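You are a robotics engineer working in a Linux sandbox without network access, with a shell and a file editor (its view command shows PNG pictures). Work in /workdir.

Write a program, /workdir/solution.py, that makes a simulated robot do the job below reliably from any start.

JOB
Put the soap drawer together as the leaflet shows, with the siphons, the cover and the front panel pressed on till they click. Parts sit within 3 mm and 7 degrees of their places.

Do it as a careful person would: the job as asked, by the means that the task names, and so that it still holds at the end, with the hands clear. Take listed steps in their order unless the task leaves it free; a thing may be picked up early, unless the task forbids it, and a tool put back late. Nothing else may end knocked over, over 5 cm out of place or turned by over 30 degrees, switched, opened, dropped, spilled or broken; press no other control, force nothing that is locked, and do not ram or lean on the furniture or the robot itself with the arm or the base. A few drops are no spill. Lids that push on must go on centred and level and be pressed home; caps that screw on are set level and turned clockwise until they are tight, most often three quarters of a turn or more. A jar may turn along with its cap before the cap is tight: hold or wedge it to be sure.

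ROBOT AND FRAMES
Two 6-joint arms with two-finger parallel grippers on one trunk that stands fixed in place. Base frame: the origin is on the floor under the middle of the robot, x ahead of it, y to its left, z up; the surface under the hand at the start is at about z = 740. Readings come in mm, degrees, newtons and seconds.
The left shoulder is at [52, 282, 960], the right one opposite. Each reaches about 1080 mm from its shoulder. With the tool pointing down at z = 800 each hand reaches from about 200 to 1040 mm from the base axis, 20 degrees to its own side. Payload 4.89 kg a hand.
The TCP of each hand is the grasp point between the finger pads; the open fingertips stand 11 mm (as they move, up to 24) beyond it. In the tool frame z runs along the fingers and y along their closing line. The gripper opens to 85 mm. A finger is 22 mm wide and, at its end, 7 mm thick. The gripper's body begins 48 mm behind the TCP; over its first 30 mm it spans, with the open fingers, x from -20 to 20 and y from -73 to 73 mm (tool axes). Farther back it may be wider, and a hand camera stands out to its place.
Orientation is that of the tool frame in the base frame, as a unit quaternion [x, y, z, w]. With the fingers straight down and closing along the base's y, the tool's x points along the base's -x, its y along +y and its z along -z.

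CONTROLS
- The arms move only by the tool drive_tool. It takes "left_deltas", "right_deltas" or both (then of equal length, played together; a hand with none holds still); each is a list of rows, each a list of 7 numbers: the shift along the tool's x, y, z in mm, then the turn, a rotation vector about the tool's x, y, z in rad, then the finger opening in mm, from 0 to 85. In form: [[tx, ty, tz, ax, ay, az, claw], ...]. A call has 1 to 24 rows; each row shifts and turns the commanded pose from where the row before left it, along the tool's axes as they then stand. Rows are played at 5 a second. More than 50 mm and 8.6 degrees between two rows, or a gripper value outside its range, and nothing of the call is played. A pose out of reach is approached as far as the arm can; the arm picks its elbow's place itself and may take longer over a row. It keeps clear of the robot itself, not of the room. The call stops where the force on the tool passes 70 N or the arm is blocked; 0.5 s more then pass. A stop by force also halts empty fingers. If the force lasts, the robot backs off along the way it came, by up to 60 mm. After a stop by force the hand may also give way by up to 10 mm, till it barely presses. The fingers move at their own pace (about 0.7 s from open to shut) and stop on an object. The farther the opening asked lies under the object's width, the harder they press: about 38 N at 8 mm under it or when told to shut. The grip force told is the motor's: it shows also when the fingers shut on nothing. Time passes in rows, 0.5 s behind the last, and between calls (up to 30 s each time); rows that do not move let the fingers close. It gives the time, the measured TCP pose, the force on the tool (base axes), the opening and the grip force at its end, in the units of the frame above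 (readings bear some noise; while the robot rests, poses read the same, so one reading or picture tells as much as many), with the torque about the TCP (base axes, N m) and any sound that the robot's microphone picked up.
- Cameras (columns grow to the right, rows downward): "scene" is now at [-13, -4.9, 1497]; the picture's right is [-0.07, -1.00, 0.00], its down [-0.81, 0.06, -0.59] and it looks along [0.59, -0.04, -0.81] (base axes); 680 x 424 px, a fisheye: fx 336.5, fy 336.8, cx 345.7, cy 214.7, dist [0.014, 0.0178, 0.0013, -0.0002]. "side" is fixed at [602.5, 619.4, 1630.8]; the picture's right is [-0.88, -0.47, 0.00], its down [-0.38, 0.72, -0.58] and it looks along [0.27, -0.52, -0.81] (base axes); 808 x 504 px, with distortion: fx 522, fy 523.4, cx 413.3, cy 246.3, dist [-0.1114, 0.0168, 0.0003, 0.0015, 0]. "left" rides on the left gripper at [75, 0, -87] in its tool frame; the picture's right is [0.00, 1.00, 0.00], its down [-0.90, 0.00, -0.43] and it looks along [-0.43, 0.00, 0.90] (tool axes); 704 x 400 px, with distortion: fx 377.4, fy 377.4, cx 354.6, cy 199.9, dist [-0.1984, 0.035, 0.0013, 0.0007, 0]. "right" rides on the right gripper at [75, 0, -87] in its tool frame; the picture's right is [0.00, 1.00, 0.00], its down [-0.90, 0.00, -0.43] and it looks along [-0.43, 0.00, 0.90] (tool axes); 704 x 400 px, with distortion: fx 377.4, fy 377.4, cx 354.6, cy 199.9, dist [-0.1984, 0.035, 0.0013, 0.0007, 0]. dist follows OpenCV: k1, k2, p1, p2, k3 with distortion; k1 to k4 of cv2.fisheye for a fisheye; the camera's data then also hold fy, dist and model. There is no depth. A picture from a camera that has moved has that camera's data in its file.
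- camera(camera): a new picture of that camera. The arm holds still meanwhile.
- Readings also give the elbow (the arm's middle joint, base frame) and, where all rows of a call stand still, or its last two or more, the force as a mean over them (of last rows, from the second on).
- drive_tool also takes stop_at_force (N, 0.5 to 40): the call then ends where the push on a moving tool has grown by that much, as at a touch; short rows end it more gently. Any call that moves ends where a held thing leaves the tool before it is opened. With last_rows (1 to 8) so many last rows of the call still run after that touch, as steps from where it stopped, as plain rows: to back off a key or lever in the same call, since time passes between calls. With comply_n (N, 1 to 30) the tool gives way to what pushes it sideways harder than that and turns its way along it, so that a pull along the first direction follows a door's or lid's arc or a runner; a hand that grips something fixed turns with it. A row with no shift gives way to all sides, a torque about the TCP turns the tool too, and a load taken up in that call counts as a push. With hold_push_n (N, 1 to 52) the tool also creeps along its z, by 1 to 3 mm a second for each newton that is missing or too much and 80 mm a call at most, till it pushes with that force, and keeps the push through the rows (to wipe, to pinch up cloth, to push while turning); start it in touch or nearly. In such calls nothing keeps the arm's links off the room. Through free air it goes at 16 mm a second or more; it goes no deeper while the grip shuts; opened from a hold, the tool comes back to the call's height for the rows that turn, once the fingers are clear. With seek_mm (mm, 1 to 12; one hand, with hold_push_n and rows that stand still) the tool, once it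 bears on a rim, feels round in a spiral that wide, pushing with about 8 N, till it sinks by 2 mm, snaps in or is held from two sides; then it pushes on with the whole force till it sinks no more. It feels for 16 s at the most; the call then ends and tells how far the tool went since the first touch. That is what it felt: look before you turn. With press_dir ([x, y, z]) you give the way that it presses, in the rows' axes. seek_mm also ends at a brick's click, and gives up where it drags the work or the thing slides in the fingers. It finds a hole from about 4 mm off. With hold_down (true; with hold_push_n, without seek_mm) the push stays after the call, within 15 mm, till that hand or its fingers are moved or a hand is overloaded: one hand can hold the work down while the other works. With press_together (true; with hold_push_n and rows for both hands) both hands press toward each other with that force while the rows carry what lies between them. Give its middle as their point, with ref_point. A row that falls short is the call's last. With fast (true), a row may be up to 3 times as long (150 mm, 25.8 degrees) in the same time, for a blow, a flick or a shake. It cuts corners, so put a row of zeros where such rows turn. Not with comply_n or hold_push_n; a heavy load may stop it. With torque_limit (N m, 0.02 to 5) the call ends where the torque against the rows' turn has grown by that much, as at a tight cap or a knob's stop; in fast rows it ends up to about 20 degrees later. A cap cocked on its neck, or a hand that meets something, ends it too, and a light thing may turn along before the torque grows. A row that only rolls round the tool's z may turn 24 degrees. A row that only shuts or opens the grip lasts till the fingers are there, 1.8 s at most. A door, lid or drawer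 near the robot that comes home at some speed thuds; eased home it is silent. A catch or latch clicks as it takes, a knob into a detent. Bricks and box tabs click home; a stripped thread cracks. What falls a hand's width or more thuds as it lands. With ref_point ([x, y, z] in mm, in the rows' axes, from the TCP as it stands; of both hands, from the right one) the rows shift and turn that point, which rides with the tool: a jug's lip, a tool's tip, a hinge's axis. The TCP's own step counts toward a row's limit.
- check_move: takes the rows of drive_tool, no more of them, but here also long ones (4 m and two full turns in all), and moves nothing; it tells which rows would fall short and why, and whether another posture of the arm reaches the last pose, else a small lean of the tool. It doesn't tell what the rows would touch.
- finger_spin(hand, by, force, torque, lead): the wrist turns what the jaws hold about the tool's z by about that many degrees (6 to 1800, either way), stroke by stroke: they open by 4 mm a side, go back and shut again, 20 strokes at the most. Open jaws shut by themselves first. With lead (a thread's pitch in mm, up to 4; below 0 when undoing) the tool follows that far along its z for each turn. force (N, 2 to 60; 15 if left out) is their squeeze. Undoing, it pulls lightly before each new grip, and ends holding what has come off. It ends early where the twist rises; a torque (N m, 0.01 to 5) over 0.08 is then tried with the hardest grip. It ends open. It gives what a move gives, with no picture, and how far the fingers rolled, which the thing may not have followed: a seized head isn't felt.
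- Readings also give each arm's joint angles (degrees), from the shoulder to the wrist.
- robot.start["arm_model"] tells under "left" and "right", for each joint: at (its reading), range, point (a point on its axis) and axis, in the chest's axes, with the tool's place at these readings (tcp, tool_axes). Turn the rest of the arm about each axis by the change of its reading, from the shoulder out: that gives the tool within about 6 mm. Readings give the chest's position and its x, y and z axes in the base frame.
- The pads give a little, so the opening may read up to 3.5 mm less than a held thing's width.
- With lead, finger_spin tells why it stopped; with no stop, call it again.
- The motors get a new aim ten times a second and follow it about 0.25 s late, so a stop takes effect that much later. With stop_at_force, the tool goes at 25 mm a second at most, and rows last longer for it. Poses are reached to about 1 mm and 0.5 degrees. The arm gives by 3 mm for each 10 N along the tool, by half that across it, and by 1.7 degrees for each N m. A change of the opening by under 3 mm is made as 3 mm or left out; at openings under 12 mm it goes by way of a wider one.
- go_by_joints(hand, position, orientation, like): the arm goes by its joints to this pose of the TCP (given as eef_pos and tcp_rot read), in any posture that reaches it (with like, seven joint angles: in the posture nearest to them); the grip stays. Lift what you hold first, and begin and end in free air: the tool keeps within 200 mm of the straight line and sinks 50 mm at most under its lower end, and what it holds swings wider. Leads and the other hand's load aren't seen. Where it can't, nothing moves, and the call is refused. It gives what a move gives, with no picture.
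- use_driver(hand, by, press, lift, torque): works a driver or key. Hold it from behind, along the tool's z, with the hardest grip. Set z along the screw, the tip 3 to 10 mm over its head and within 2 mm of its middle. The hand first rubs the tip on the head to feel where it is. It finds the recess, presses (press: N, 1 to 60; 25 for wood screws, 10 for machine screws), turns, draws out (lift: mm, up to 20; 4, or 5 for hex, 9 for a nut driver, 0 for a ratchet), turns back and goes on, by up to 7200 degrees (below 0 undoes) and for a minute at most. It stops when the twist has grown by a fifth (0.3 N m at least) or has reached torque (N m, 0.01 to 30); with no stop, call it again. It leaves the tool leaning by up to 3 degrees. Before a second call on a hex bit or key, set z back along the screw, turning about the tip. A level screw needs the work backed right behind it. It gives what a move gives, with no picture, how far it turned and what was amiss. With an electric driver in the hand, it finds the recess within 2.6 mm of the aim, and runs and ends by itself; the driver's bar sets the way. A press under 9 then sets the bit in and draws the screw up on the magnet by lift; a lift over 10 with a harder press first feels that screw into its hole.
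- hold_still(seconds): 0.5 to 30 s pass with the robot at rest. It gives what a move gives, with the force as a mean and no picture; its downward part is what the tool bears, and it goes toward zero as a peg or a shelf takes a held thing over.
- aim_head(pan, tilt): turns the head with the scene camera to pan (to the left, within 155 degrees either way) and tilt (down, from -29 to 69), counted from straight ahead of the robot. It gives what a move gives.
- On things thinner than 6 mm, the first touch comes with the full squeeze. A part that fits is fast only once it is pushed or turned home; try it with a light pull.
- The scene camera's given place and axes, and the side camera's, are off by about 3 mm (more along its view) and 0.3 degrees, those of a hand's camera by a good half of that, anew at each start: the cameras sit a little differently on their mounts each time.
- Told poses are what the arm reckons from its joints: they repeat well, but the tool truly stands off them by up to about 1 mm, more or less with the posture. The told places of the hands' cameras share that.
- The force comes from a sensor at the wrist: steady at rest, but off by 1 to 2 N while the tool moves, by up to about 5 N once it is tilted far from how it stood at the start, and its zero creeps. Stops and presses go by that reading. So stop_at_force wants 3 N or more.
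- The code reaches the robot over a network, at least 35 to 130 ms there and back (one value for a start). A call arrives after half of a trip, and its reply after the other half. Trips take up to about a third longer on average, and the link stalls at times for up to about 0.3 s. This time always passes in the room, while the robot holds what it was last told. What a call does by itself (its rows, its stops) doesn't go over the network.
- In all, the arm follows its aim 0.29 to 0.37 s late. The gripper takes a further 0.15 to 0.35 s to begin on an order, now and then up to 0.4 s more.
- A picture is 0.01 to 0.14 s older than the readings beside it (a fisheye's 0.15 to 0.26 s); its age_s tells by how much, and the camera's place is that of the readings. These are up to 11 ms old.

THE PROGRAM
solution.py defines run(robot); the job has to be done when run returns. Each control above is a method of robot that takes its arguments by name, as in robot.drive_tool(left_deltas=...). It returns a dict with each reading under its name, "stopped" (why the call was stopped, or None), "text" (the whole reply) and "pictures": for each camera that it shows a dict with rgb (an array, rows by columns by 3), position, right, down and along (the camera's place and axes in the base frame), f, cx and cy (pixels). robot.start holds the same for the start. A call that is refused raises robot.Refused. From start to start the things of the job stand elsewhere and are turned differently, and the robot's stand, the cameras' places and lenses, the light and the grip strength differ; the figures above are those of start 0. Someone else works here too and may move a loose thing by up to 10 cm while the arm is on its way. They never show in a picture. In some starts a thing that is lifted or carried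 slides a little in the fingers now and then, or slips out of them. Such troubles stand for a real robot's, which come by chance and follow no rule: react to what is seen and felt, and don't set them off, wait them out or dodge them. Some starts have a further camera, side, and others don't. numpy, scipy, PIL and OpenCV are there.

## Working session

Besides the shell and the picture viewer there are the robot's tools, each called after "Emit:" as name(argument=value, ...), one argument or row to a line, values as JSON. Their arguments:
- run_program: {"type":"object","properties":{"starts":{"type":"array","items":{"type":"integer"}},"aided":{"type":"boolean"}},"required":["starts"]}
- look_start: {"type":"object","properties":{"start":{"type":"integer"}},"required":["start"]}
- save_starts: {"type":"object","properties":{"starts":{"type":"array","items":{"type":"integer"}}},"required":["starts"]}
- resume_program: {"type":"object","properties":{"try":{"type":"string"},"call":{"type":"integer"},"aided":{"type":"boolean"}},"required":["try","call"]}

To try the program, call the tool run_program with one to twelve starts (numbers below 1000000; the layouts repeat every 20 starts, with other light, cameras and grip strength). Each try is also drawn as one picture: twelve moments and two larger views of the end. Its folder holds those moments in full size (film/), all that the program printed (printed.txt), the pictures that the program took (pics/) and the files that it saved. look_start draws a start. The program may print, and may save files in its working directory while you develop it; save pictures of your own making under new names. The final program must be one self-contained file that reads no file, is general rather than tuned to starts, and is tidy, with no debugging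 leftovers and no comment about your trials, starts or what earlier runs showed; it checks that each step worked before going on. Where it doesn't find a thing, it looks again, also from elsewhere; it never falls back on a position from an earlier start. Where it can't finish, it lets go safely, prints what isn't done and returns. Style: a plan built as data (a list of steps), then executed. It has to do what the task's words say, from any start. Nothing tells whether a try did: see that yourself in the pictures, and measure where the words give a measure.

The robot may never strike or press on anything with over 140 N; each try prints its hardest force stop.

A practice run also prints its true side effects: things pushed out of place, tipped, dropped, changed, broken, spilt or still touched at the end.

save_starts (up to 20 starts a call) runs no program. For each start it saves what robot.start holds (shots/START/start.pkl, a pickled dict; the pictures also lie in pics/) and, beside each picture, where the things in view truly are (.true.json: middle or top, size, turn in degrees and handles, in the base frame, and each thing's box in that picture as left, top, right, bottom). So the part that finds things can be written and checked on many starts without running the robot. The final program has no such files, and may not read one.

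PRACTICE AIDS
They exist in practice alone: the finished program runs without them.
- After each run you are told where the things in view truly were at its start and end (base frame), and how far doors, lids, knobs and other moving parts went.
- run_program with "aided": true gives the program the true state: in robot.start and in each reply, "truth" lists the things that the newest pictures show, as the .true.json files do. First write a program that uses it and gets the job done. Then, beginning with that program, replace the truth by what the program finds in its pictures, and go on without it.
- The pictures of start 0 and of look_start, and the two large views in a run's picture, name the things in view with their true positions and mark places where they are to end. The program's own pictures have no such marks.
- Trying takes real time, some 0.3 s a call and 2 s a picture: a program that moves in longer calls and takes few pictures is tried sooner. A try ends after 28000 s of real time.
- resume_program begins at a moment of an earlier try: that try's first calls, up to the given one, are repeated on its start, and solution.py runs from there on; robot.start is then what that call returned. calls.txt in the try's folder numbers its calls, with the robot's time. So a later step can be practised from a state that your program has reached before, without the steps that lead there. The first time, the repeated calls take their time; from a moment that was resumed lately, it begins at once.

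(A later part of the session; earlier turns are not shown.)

View /workdir/v/m_side0.jpg

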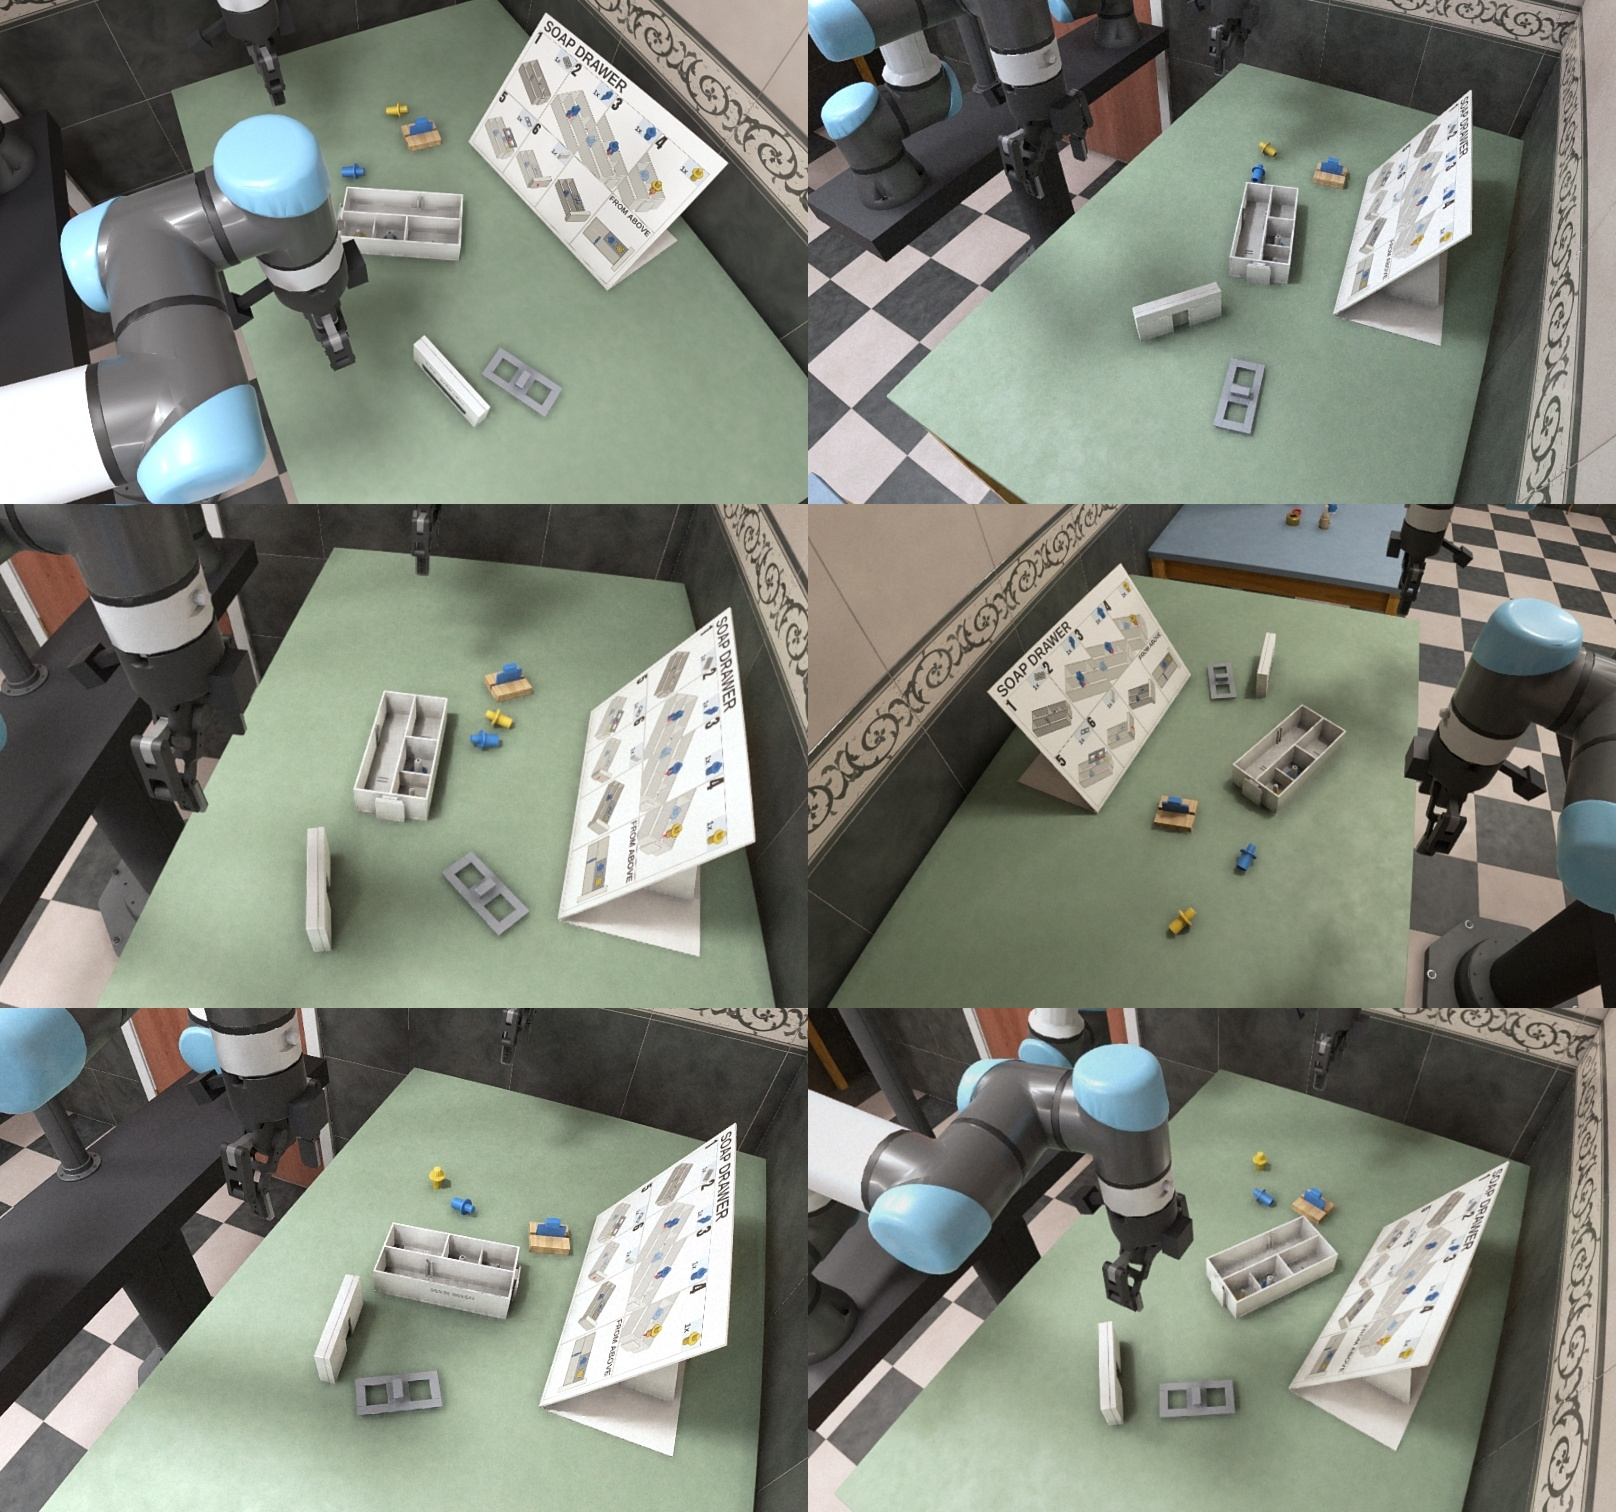

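View /workdir/v/m_scene1.jpg

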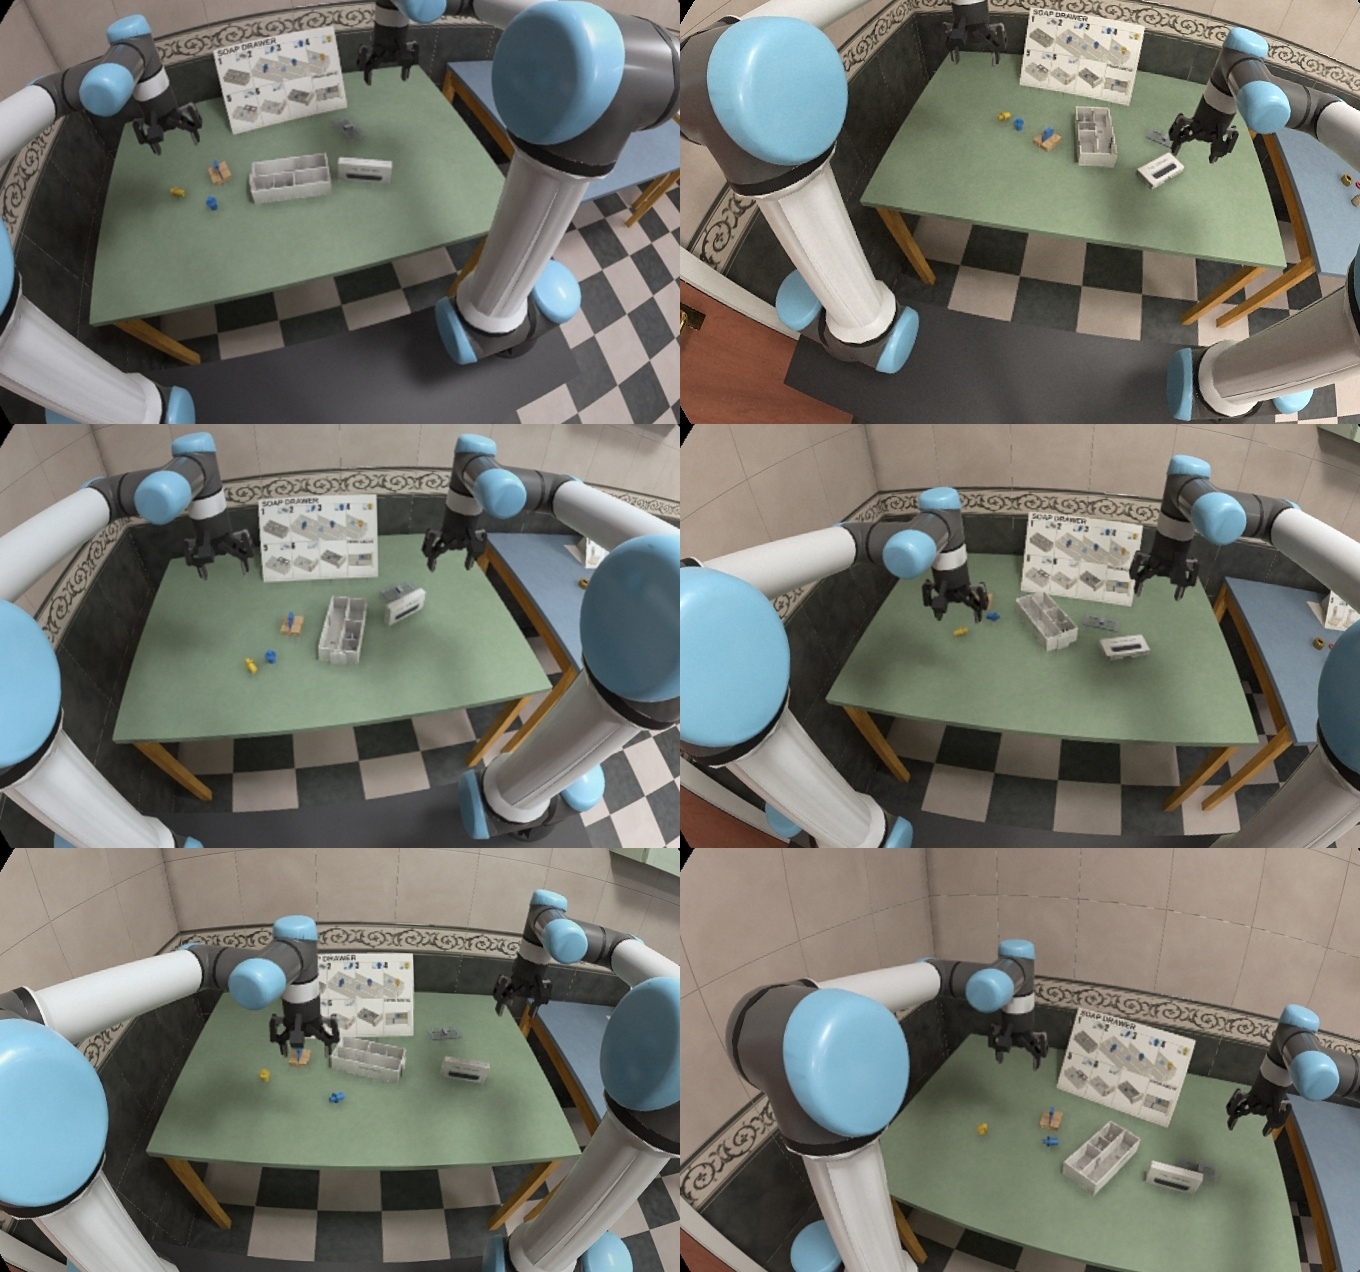

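```bash
mkdir -p /workdir/dev; cd /workdir/dev; cat > base0.py <<'E'
import numpy as np, cv2, pickle
from scipy.spatial.transform import Rotation as Rot
DOWN = np.diag([-1.0, 1.0, -1.0])
def rot(axis, deg):
    a = np.asarray(axis, float); return Rot.from_rotvec(a/np.linalg.norm(a)*np.radians(deg)).as_matrix()
def rz(d): return rot([0,0,1], d)
def ry(d): return rot([0,1,0], d)
def rx(d): return rot([1,0,0], d)
CAM = np.array([75.,0,-87]); CAMDIR=np.array([-0.43,0,0.903])
class Arm:
    def __init__(s, robot, name):
        s.robot, s.name = robot, name; s.take(robot.start); s.claw = 85
    def take(s, r):
        n=s.name; s.r=r
        s.p=np.array(r[n+'_eef_pos']); s.R=Rot.from_quat(r[n+'_tcp_rot']).as_matrix()
        s.f=np.array(r[n+'_force']); s.gap=r[n+'_finger_gap']; s.q=r[n+'_joint angles']
    def rows(s, p, R, step=40, turn=7.5):
        rv=Rot.from_matrix(s.R.T@R).as_rotvec()
        n=int(max(1,np.ceil(np.linalg.norm(p-s.p)/step),np.ceil(np.degrees(np.linalg.norm(rv))/turn)))
        out=[];Rc=s.R
        for i in range(n):
            out.append([float(x) for x in (*(Rc.T@(p-s.p)/n),*(rv/n),s.claw)]); Rc=Rc@Rot.from_rotvec(rv/n).as_matrix()
        return out
    def drive(s, rows, **k):
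        r=s.robot.drive_tool(**{s.name+'_deltas':rows},**k); s.take(r); return r
    def go(s,p=None,R=None,step=40,turn=7.5,**k):
        p=s.p if p is None else np.array(p,float); R=s.R if R is None else R
        rows=s.rows(p,R,step,turn)
        for i in range(0,len(rows),24):
            r=s.drive(rows[i:i+24],**k)
            if r['stopped']: print('STOP',r['stopped']); break
        print(s.name,'go',p.round(1),'err',(s.p-p).round(1),np.degrees(Rot.from_matrix(s.R@R.T).as_rotvec()).round(2),s.q,s.f)
        return r
    def grip(s,c,n=1):
        s.claw=c; return s.drive([[0,0,0,0,0,0,c]]*n)
    def pic(s):
        r=s.robot.camera(camera=s.name); return r['pictures'][s.name]
    def view(s,target,yaw,pitch,dist):
        "camera looks at target; pitch = angle of view from straight down"
        R=rz(yaw)@ry(-(pitch-25.5))@DOWN
        c=np.array(target)-R@CAMDIR*dist
        s.go(c-R@CAM,R); s.grip(s.claw,1)
        return s.pic()
E
cat > e1.py <<'E'
def run(robot):
    L,R=Arm(robot,'left'),Arm(robot,'right')
    r=R.go([450,-400,1100]); print(r['text']); print(list(r['pictures']), r.keys())
    L.go([600,300,1100])
    c=np.array([945,105,873.]); u=rz(-5)@np.array([0,1,0.]); n=rz(-5)@np.array([1,0,0.])
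    c=c-n*28
    up=n*0.45+np.array([0,0,.89])
    L.view(c,-5,63,380)
    for a,b in [(105,70),(-105,70),(-105,-50),(105,-50)]:
        L.view(c+u*a+up*b,-5,55,215)
    L.go([600,200,1050],DOWN)
    d=np.array([702,104,780.])
    for yaw in (-33,57,147):
        L.view(d,yaw,0,230)
        L.view(d,yaw,35,230)
    L.go([600,200,1050],DOWN)
    L.view(d,-123,0,230)
    L.view(d,-123,35,230)
    L.go([600,200,1050],DOWN)
    L.view([716,304,775],-14,30,170)
    L.view([716,304,775],-104,45,170)
    L.view([610,275,755],-98,10,170)
    L.view([610,275,755],-8,45,170)
    L.view([559,367,763],-8,50,170)
    L.go([450,400,1100],DOWN)
    R.go([500,-200,1000])
    R.view([566,-220,776],37,45,220)
    R.view([566,-220,800],37,0,190)
    R.view([566,-220,800],-53,0,190)
    R.view([566,-220,776],-143,45,200)
    R.go([600,-200,1000],DOWN)
    R.view([704,-182,750],32,0,180)
    R.view([704,-182,750],-58,0,180)
    R.view([704,-182,750],-58,50,180)
    print(R.r['text'])
E
cat base0.py e1.py > ../solution.py
```

```text
(no output)
```

Emit:
run_program(
  starts=[6],
  aided=true,
)

```text
start 6: the program ran to its end; ended at 104 s after 83 calls; force stops 0; side effects: none; picture: runs/002_start6/film.png
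truly, at the start (base frame, mm): soap drawer middle [702.0, 104.0, 767.0], turned -123.0 degrees; liquid flap middle [716.0, 304.0, 771.0], turned -104.0 degrees; softener siphon middle [610.0, 275.0, 755.0], turned -8.0 degrees; bleach siphon middle [559.0, 367.0, 763.0], turned -90.0 degrees; siphon cover middle [704.0, -182.0, 751.0], turned 32.0 degrees; drawer front panel middle [566.0, -220.0, 776.0], turned -143.0 degrees; slotted block middle [716.0, 304.0, 749.0], turned -104.0 degrees; soap drawer leaflet middle [945.0, 105.0, 873.0], turned -95.0 degrees
truly, at the end (base frame, mm): soap drawer middle [702.0, 104.0, 767.0], turned -123.0 degrees; liquid flap middle [716.0, 304.0, 771.0], turned -104.0 degrees; softener siphon middle [610.0, 275.0, 755.0], turned -8.0 degrees; bleach siphon middle [559.0, 367.0, 763.0], turned -90.0 degrees; siphon cover middle [704.0, -182.0, 751.0], turned 32.0 degrees; drawer front panel middle [566.0, -220.0, 776.0], turned -143.0 degrees; soap drawer leaflet middle [945.0, 105.0, 873.0], turned -95.0 degrees
 27.7, 0.0, 108.5, 135.8, 105.5, -88.5] [-0.3 -0.2 -0.3]
left go [589.8 277.8 818.3] err [-0.5 -0.  -0.2] [-0.13 -0.   -0.05] [-0.5, 22.1, 0.0, 128.2, 169.5, 87.0, -8.0] [ 0.1  0.4 -1. ]
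left go [533.4 370.6 824.3] err [ 0.  -0.2 -0.1] [ 0.06 -0.04  0.15] [-15.4, 15.4, 0.0, 142.7, 180.9, 80.6, -21.4] [ 0.5  0.1 -0.5]
left go [ 450.  400. 1100.] err [ 0.  -1.1  0.4] [0.   0.11 0.11] [-16.9, -17.0, 0.0, 110.5, 93.4, 90.1, -16.9] [-0.1 -0.3 -0.8]
right go [ 500. -200. 1000.] err [ 0.8 -0.3 -0.6] [-0.46  0.23  0.  ] [10.8, 1.3, 0.0, 110.1, 111.3, 90.1, 10.8] [ 0.5 -0.5 -0.8]
right go [ 521.5 -253.6  874.7] err [ 0.3 -0.  -0.6] [0.31 0.02 0.47] [-2.6, 6.8, 0.0, 134.5, 156.4, 77.3, -38.2] [ 1.2  0.8 -1. ]
right go [ 590.2 -201.7  879.2] err [-0.8  0.6  0.5] [ 0.14 -0.11 -0.07] [13.2, 31.5, 0.0, 86.5, 94.6, 99.9, -21.8] [-1.1 -2.   1. ]
right go [ 584.3 -244.2  879.2] err [ 0.8 -1.1  0.4] [-0.49  0.18  0.02] [-4.0, 22.6, 0.0, 102.2, 107.3, 71.5, 46.3] [ 0.6 -0.5 -0.5]
right go [ 599.2 -195.   860.6] err [0.1 0.7 0.1] [-0.05 -0.12 -0.33] [12.7, 31.1, 0.0, 90.3, 103.6, 97.8, 157.4] [-0.9 -0.8  1.2]
right go [ 600. -200. 1000.] err [-0.9  0.   0.2] [ 0.34 -0.11  0.46] [8.8, 13.1, 0.0, 96.6, 109.9, 89.7, 8.4] [-0.2  0.5 -0.7]
right go [ 729.7 -165.9  819.2] err [ 0.3 -0.5  0.5] [-0.25  0.13 -0.3 ] [12.7, 54.7, 0.0, 54.2, 84.4, 98.2, -17.1] [-0.4 -1.1  0.6]
right go [ 720.1 -207.7  819.2] err [ 0.7 -0.1 -0.6] [0.19 0.02 0.17] [-0.9, 42.5, 0.0, 80.1, 108.0, 68.6, 54.2] [ 1.   0.2 -0.5]
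right go [ 686.2 -153.6  817.7] err [-0.2  0.3  0.2] [-0.19 -0.1  -0.07] [20.1, 39.0, 0.0, 92.9, 137.4, 114.2, 76.9] [-0.3 -0.4 -0.3]
time_s: 103.7
left_eef_pos: [450.3, 398.9, 1100.1]
left_tcp_rot: [-0.001, 1.0, 0.0, -0.002]
left_force: [-0.1, -0.1, -0.7]
left_mean force: [-0.11, -0.14, -0.45]
left_torque: [0.04, -0.03, 0.0]
left_finger_gap: 85.2
left_gripper_force: 0.1
left_joint angles: [-16.9, -16.8, 0.0, 110.4, 93.3, 90.1, -16.8]
left_elbow: [-56.1, 378.1, 1367.0]
right_eef_pos: [686.0, -153.3, 817.7]
right_tcp_rot: [0.473, 0.855, -0.103, 0.187]
right_force: [-0.5, -0.6, -0.2]
right_mean force: [-0.49, -0.78, -0.34]
right_torque: [0.06, -0.04, 0.05]
right_finger_gap: 85.2
right_gripper_force: 0.0
right_joint angles: [20.1, 39.0, 0.0, 92.9, 137.3, 114.1, 76.9]
right_elbow: [308.8, -320.8, 1290.0]
right joints allow a turn about the tool's z of: [90.0, -250.0]
chest position: [0.1, 0.1, 960.0]
chest axes: [[1.0, 0.0, 0.0], [0.0, 1.0, 0.0], [0.0, 0.0, 1.0]]
head pan, tilt: [3.5, 48.4]
```

```bash
cd /workdir; ls runs/002_start6 runs/002_start6/pics | head -80; head -40 runs/002_start6/printed.txt; head runs/002_start6/calls.txt; cat > dev/mont.py <<'E'
import sys,cv2,numpy as np,glob
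# mont.py out cols scale files...
out,cols,sc=sys.argv[1],int(sys.argv[2]),float(sys.argv[3]); fs=sys.argv[4:]
ims=[]
for f in fs:
    im=cv2.imread(f); im=cv2.resize(im,None,fx=sc,fy=sc,interpolation=cv2.INTER_CUBIC if sc>1 else cv2.INTER_AREA)
    cv2.putText(im,'/'.join(f.split('/')[-3::2])[-32:],(3,12),0,0.4,(0,0,255),1); ims.append(im)
h=max(i.shape[0] for i in ims);w=max(i.shape[1] for i in ims)
ims=[cv2.copyMakeBorder(i,0,h-i.shape[0],0,w-i.shape[1],0) for i in ims]
while len(ims)%cols: ims.append(np.zeros_like(ims[0]))
cv2.imwrite(out,np.vstack([np.hstack(ims[i:i+cols]) for i in range(0,len(ims),cols)]),[cv2.IMWRITE_JPEG_QUALITY,92])
E
```

```text
runs/002_start6:
calls.txt
film
film.png
pics
printed.txt
solution.py

runs/002_start6/pics:
000_left.json
000_left.png
000_right.json
000_right.png
000_scene.json
000_scene.png
000_side.json
000_side.png
006_left.json
006_left.png
009_left.json
009_left.png
013_left.json
013_left.png
016_left.json
016_left.png
020_left.json
020_left.png
024_left.json
024_left.png
028_left.json
028_left.png
031_left.json
031_left.png
035_left.json
035_left.png
039_left.json
039_left.png
042_left.json
042_left.png
047_left.json
047_left.png
051_left.json
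051_left.png
056_left.json
056_left.png
060_left.json
060_left.png
063_left.json
063_left.png
067_left.json
067_left.png
070_left.json
070_left.png
076_right.json
076_right.png
080_right.json
080_right.png
083_right.json
083_right.png
087_right.json
087_right.png
092_right.json
092_right.png
096_right.json
096_right.png
099_right.json
099_right.png
right go [ 450. -400. 1100.] err [-0.3  0.9 -0.7] [ 0.23 -0.11  0.  ] [-17.2, -17.2, 0.0, 110.8, 93.7, 89.8, -17.2] [ 0.3  0.4 -0.4]
time_s: 2.5
left_eef_pos: [668.6, 409.5, 1001.7]
left_tcp_rot: [0.0, 1.0, 0.0, 0.0]
left_force: [0.2, 0.5, -0.3]
left_torque: [-0.06, 0.01, -0.01]
left_finger_gap: 85.2
left_gripper_force: 0.1
left_joint angles: [-11.7, 16.6, 0.0, 91.7, 108.3, 90.0, -11.7]
left_elbow: [180.0, 438.0, 1367.0]
right_eef_pos: [449.7, -399.1, 1099.3]
right_tcp_rot: [0.0, 1.0, 0.002, 0.001]
right_force: [0.3, 0.4, -0.4]
right_torque: [-0.07, 0.06, 0.0]
right_finger_gap: 85.2
right_gripper_force: 0.1
right_joint angles: [-17.2, -17.2, 0.0, 110.8, 93.7, 89.8, -17.2]
right_elbow: [-58.1, -376.0, 1365.9]
right joints allow a turn about the tool's z of: [190.0, -150.0]
chest position: [0.2, 0.1, 960.0]
chest axes: [[1.0, -0.0001, -0.0001], [0.0001, 1.0, 0.0], [0.0001, 0.0, 1.0]]
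head pan, tilt: [3.5, 48.4]
[] dict_keys(['stopped', 'text', 'time_s', 'left_eef_pos', 'left_tcp_rot', 'left_force', 'left_torque', 'left_finger_gap', 'left_gripper_force', 'left_joint angles', 'left_elbow', 'right_eef_pos', 'right_tcp_rot', 'right_force', 'right_torque', 'right_finger_gap', 'right_gripper_force', 'right_joint angles', 'right_elbow', "right joints allow a turn about the tool's z of", 'chest position', 'chest axes', 'head pan, tilt', 'truth', 'pictures'])
left go [ 600.  300. 1100.] err [-0.1  0.   0. ] [ 0.11 -0.11  0.  ] [-1.4, 6.3, 0.0, 89.7, 96.0, 90.1, -1.5] [-0.2  0.1 -0.7]
left go [ 691.9  127.1 1022.4] err [-0.5 -0.1 -0.2] [ 0.14  0.12 -0.04] [16.2, 18.1, 0.0, 104.1, 159.1, 96.8, 8.9] [ 0.  1. -1.]
left go [ 889.9  215.2 1020. ] err [0.2 0.3 0.4] [-0.24  0.16  0.07] [4.7, 38.2, 0.0, 68.5, 136.0, 89.6, -0.1] [-0.3  0.2 -1.3]
left go [ 871.6    6.  1020. ] err [-0.7 -0.1 -0.4] [-0.13  0.04  0.1 ] [20.6, 47.9, 0.0, 51.3, 127.8, 97.6, 13.9] [ 0.2  0.5 -0.7]
left go [817.9  10.7 913.2] err [ 0.4 -0.3 -0.5] [-0.24 -0.06 -0.4 ] [21.6, 45.9, 0.0, 71.5, 146.0, 97.7, 14.3] [ 0.6  0.4 -0.1]
left go [836.2 219.9 913.2] err [-0.4  0.1  1.1] [ 0.14 -0.19 -0.06] [4.8, 37.7, 0.0, 86.7, 154.0, 90.0, -0.3] [-0.1  0.4 -1.2]
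left go [ 600.  200. 1050.] err [-0.7 -0.9 -0.7] [ 0.   -0.23  0.23] [9.0, 11.3, 0.0, 91.3, 102.9, 90.0, 9.2] [ 0.2  0.6 -0.6]
left go [727.5  87.5 899.2] err [-0.6  0.   0.2] [ 0.06  0.17 -0.14] [18.2, 57.2, 0.0, 37.2, 69.5, 96.3, -13.6] [-0.9 -0.6  0. ]
left go [665.5 127.7 895.1] err [ 0.3 -1.   0. ] [ 0.  -0.2 -0. ] [13.2, 27.3, 0.0, 96.7, 133.1, 86.9, -19.5] [ 0.   0.1 -0.1]
left go [718.5 129.5 899.2] err [ 0.2  0.7 -0.2] [ 0.09 -0.07  0.07] [5.4, 39.6, 0.0, 72.7, 99.9, 67.6, 60.1] [ 0.7 -0.8  0.4]
left go [678.3  67.5 895.1] err [0.4 0.2 0.7] [-0.11  0.3   0.05] [21.9, 35.6, 0.0, 80.7, 117.9, 99.1, 78.9] [ 0.4  0.1 -1. ]
left go [676.5 120.5 899.2] err [-0.  -0.  -0.5] [-0.15 -0.1   0.35] [11.4, 26.0, 0.0, 106.7, 156.9, 80.9, 160.6] [ 0.5  0.2 -0.8]
left go [738.5  80.3 895.1] err [ 0.  -0.2 -0.2] [ 0.05 -0.07  0.12] [17.3, 46.8, 0.0, 58.2, 95.8, 92.6, 164.6] [-0.2 -0.3 -0.2]
left go [ 600.  200. 1050.] err [0.  0.2 0.2] [-0.11 -0.23 -0.57] [8.8, 11.3, 0.0, 91.2, 102.7, 89.9, 8.3] [ 0.2 -0.4 -0.4]
left go [685.5  78.5 899.2] err [0.7 1.2 0.5] [-0.13  0.27  0.37] [26.0, 37.0, 0.0, 81.4, 121.3, 115.2, -97.3] [-1.2 -0.3  0. ]
left go [725.7 140.5 895.1] err [ 0.2 -1.1  0.3] [ 0.14 -0.17 -0.21] [9.2, 37.5, 0.0, 76.1, 109.8, 81.4, -114.2] [ 0.3 -0.2 -0.5]
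left go [ 600.  200. 1050.] err [ 0.7  0.3 -0.4] [0.   0.23 0.  ] [8.8, 11.7, 0.0, 90.7, 102.2, 89.9, 8.8] [ 0.4  0.1 -0.5]
1 2.5 s drive_tool
2 4.1 s drive_tool
3 6.1 s drive_tool
4 7.0 s drive_tool
5 7.0 s camera
6 8.9 s drive_tool
7 9.7 s drive_tool
8 9.8 s camera
9 11.6 s drive_tool
10 12.4 s drive_tool
```

View /workdir/runs/002_start6/film.png

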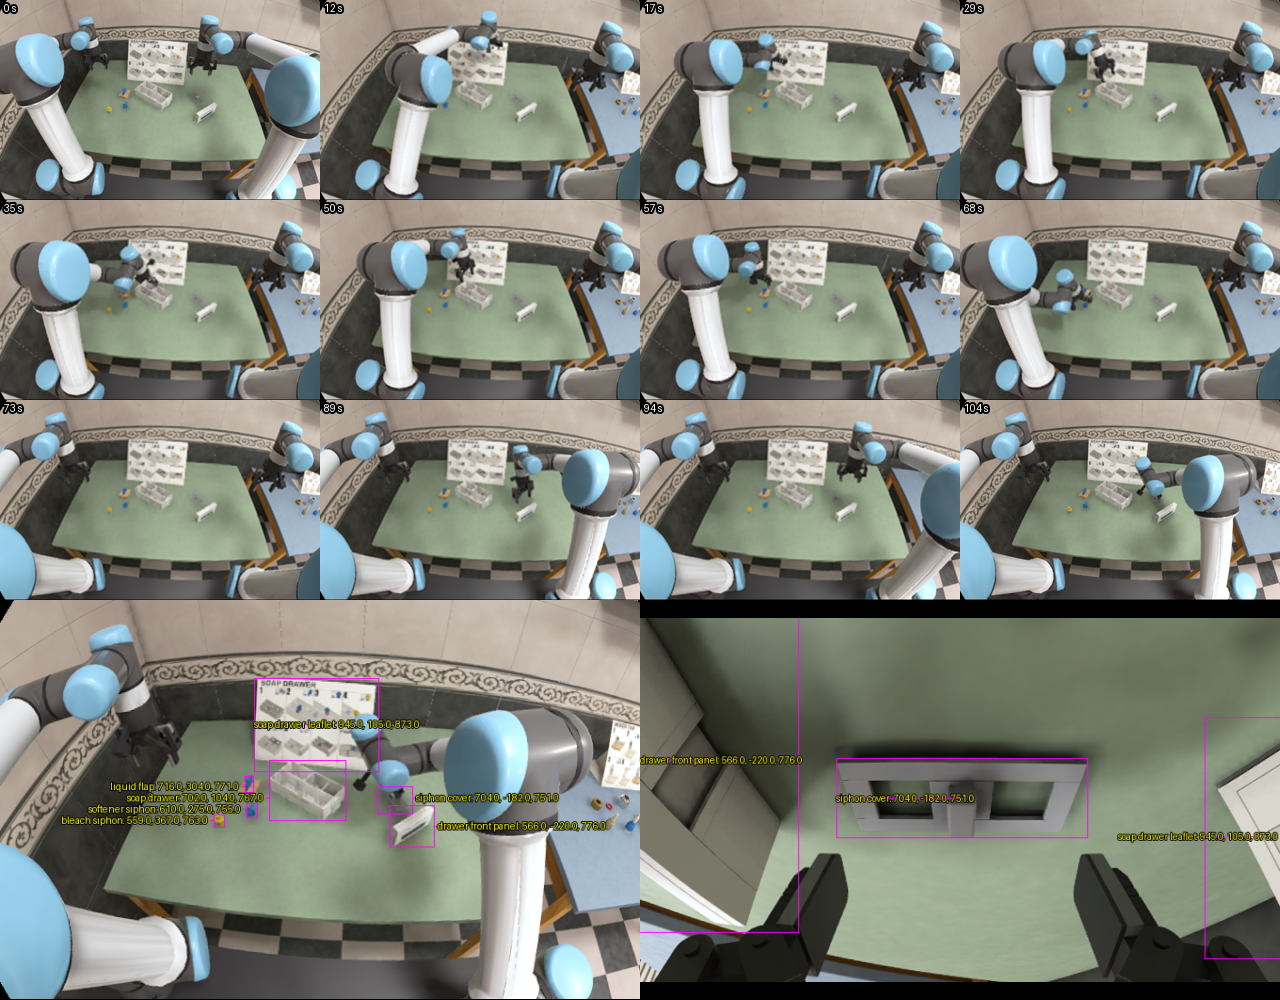

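```bash
cd /workdir; python3 -c "
import cv2,numpy as np
ims=[cv2.resize(cv2.imread(f'runs/002_start6/pics/{n:03d}_left.png')[::-1,::-1],None,fx=1.4,fy=1.4,interpolation=cv2.INTER_CUBIC) for n in (9,13,20,16)]
cv2.imwrite('v/a.jpg',np.vstack([np.hstack(ims[:2]),np.hstack(ims[2:])]))"
```

```text
(no output)
```

View /workdir/v/a.jpg

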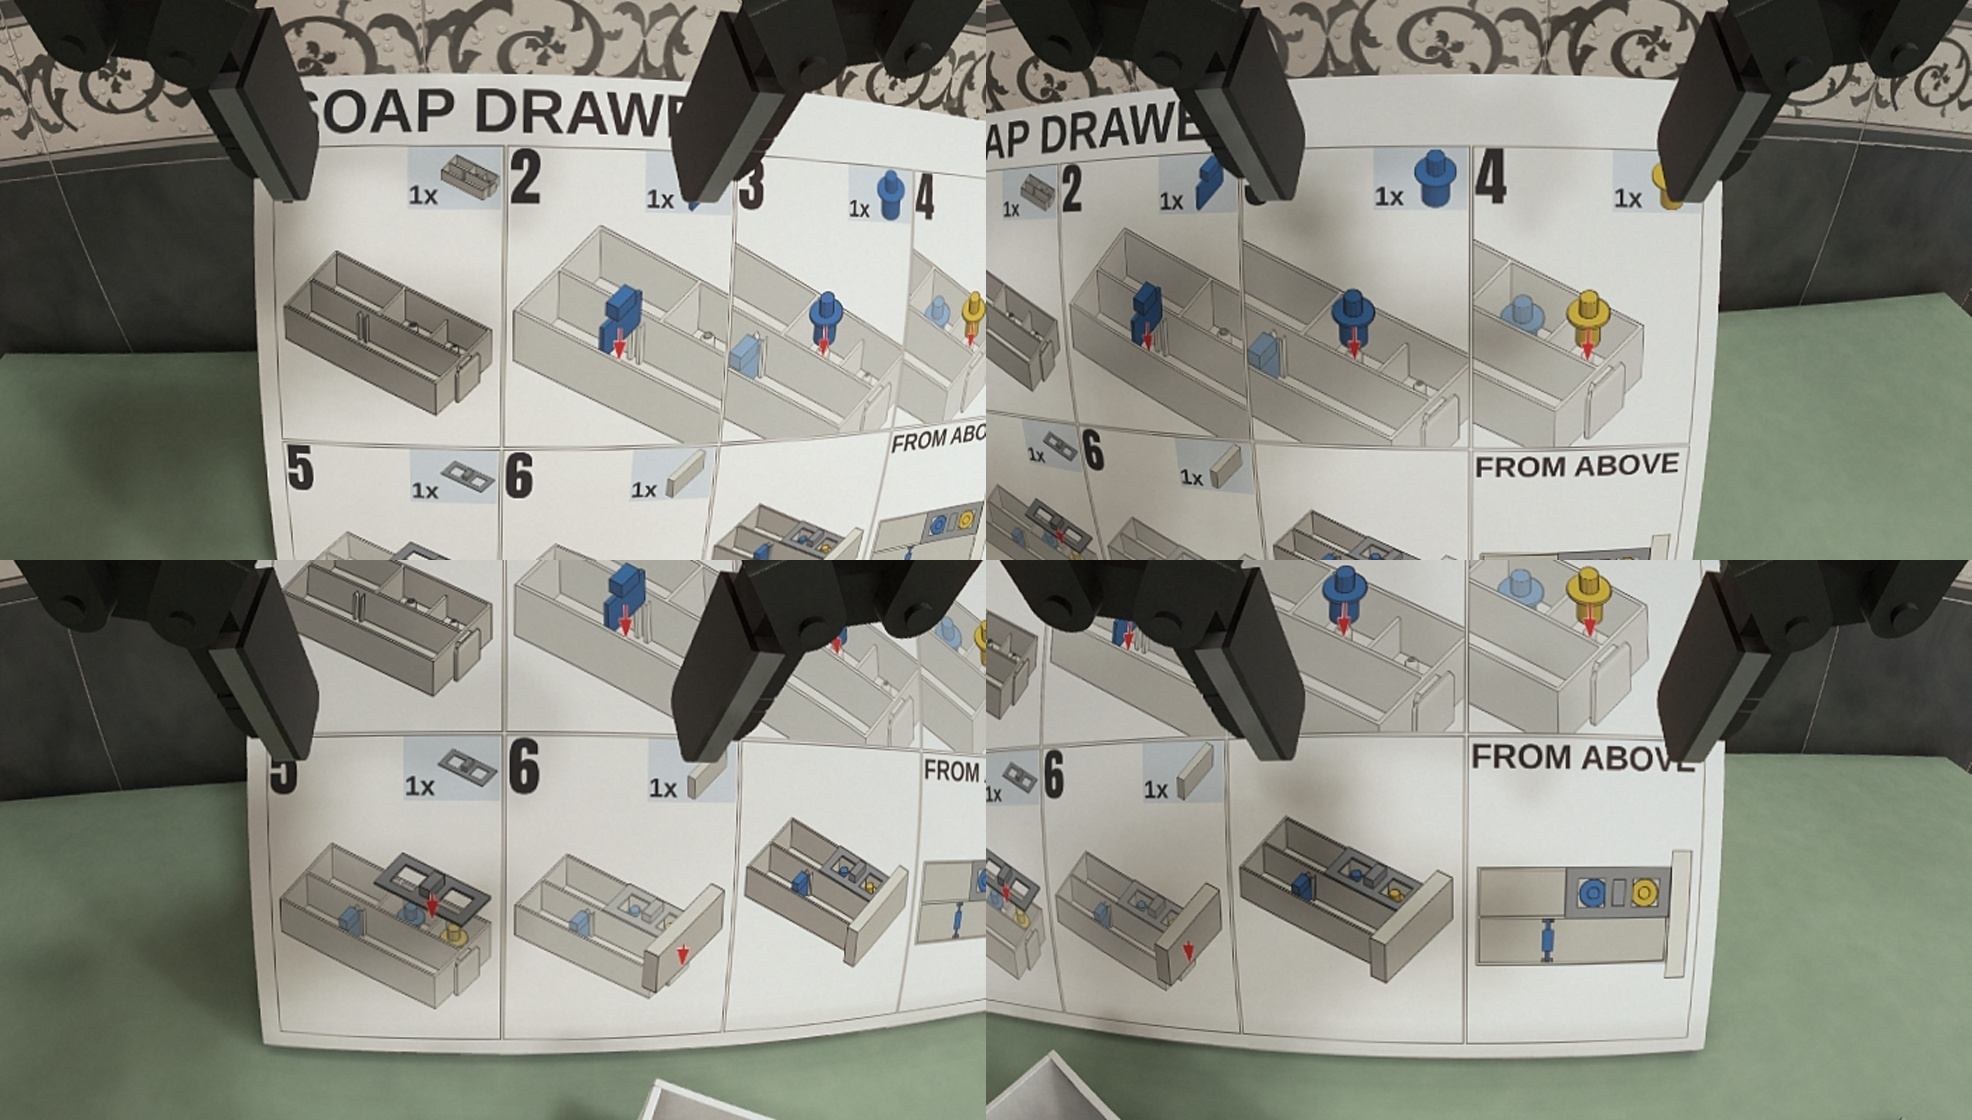

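```bash
cd /workdir; P=runs/002_start6/pics; python3 dev/mont.py v/a.jpg 2 1.4 $P/{024,028,031,035,039,042}_left.png;  python3 dev/mont.py v/b.jpg 2 1.3 $P/{051,056,060,063,067,070}_left.png; python3 dev/mont.py v/c.jpg 2 1.3 $P/{076,080,087,092,096,099}_right.png
```

```text
(no output)
```

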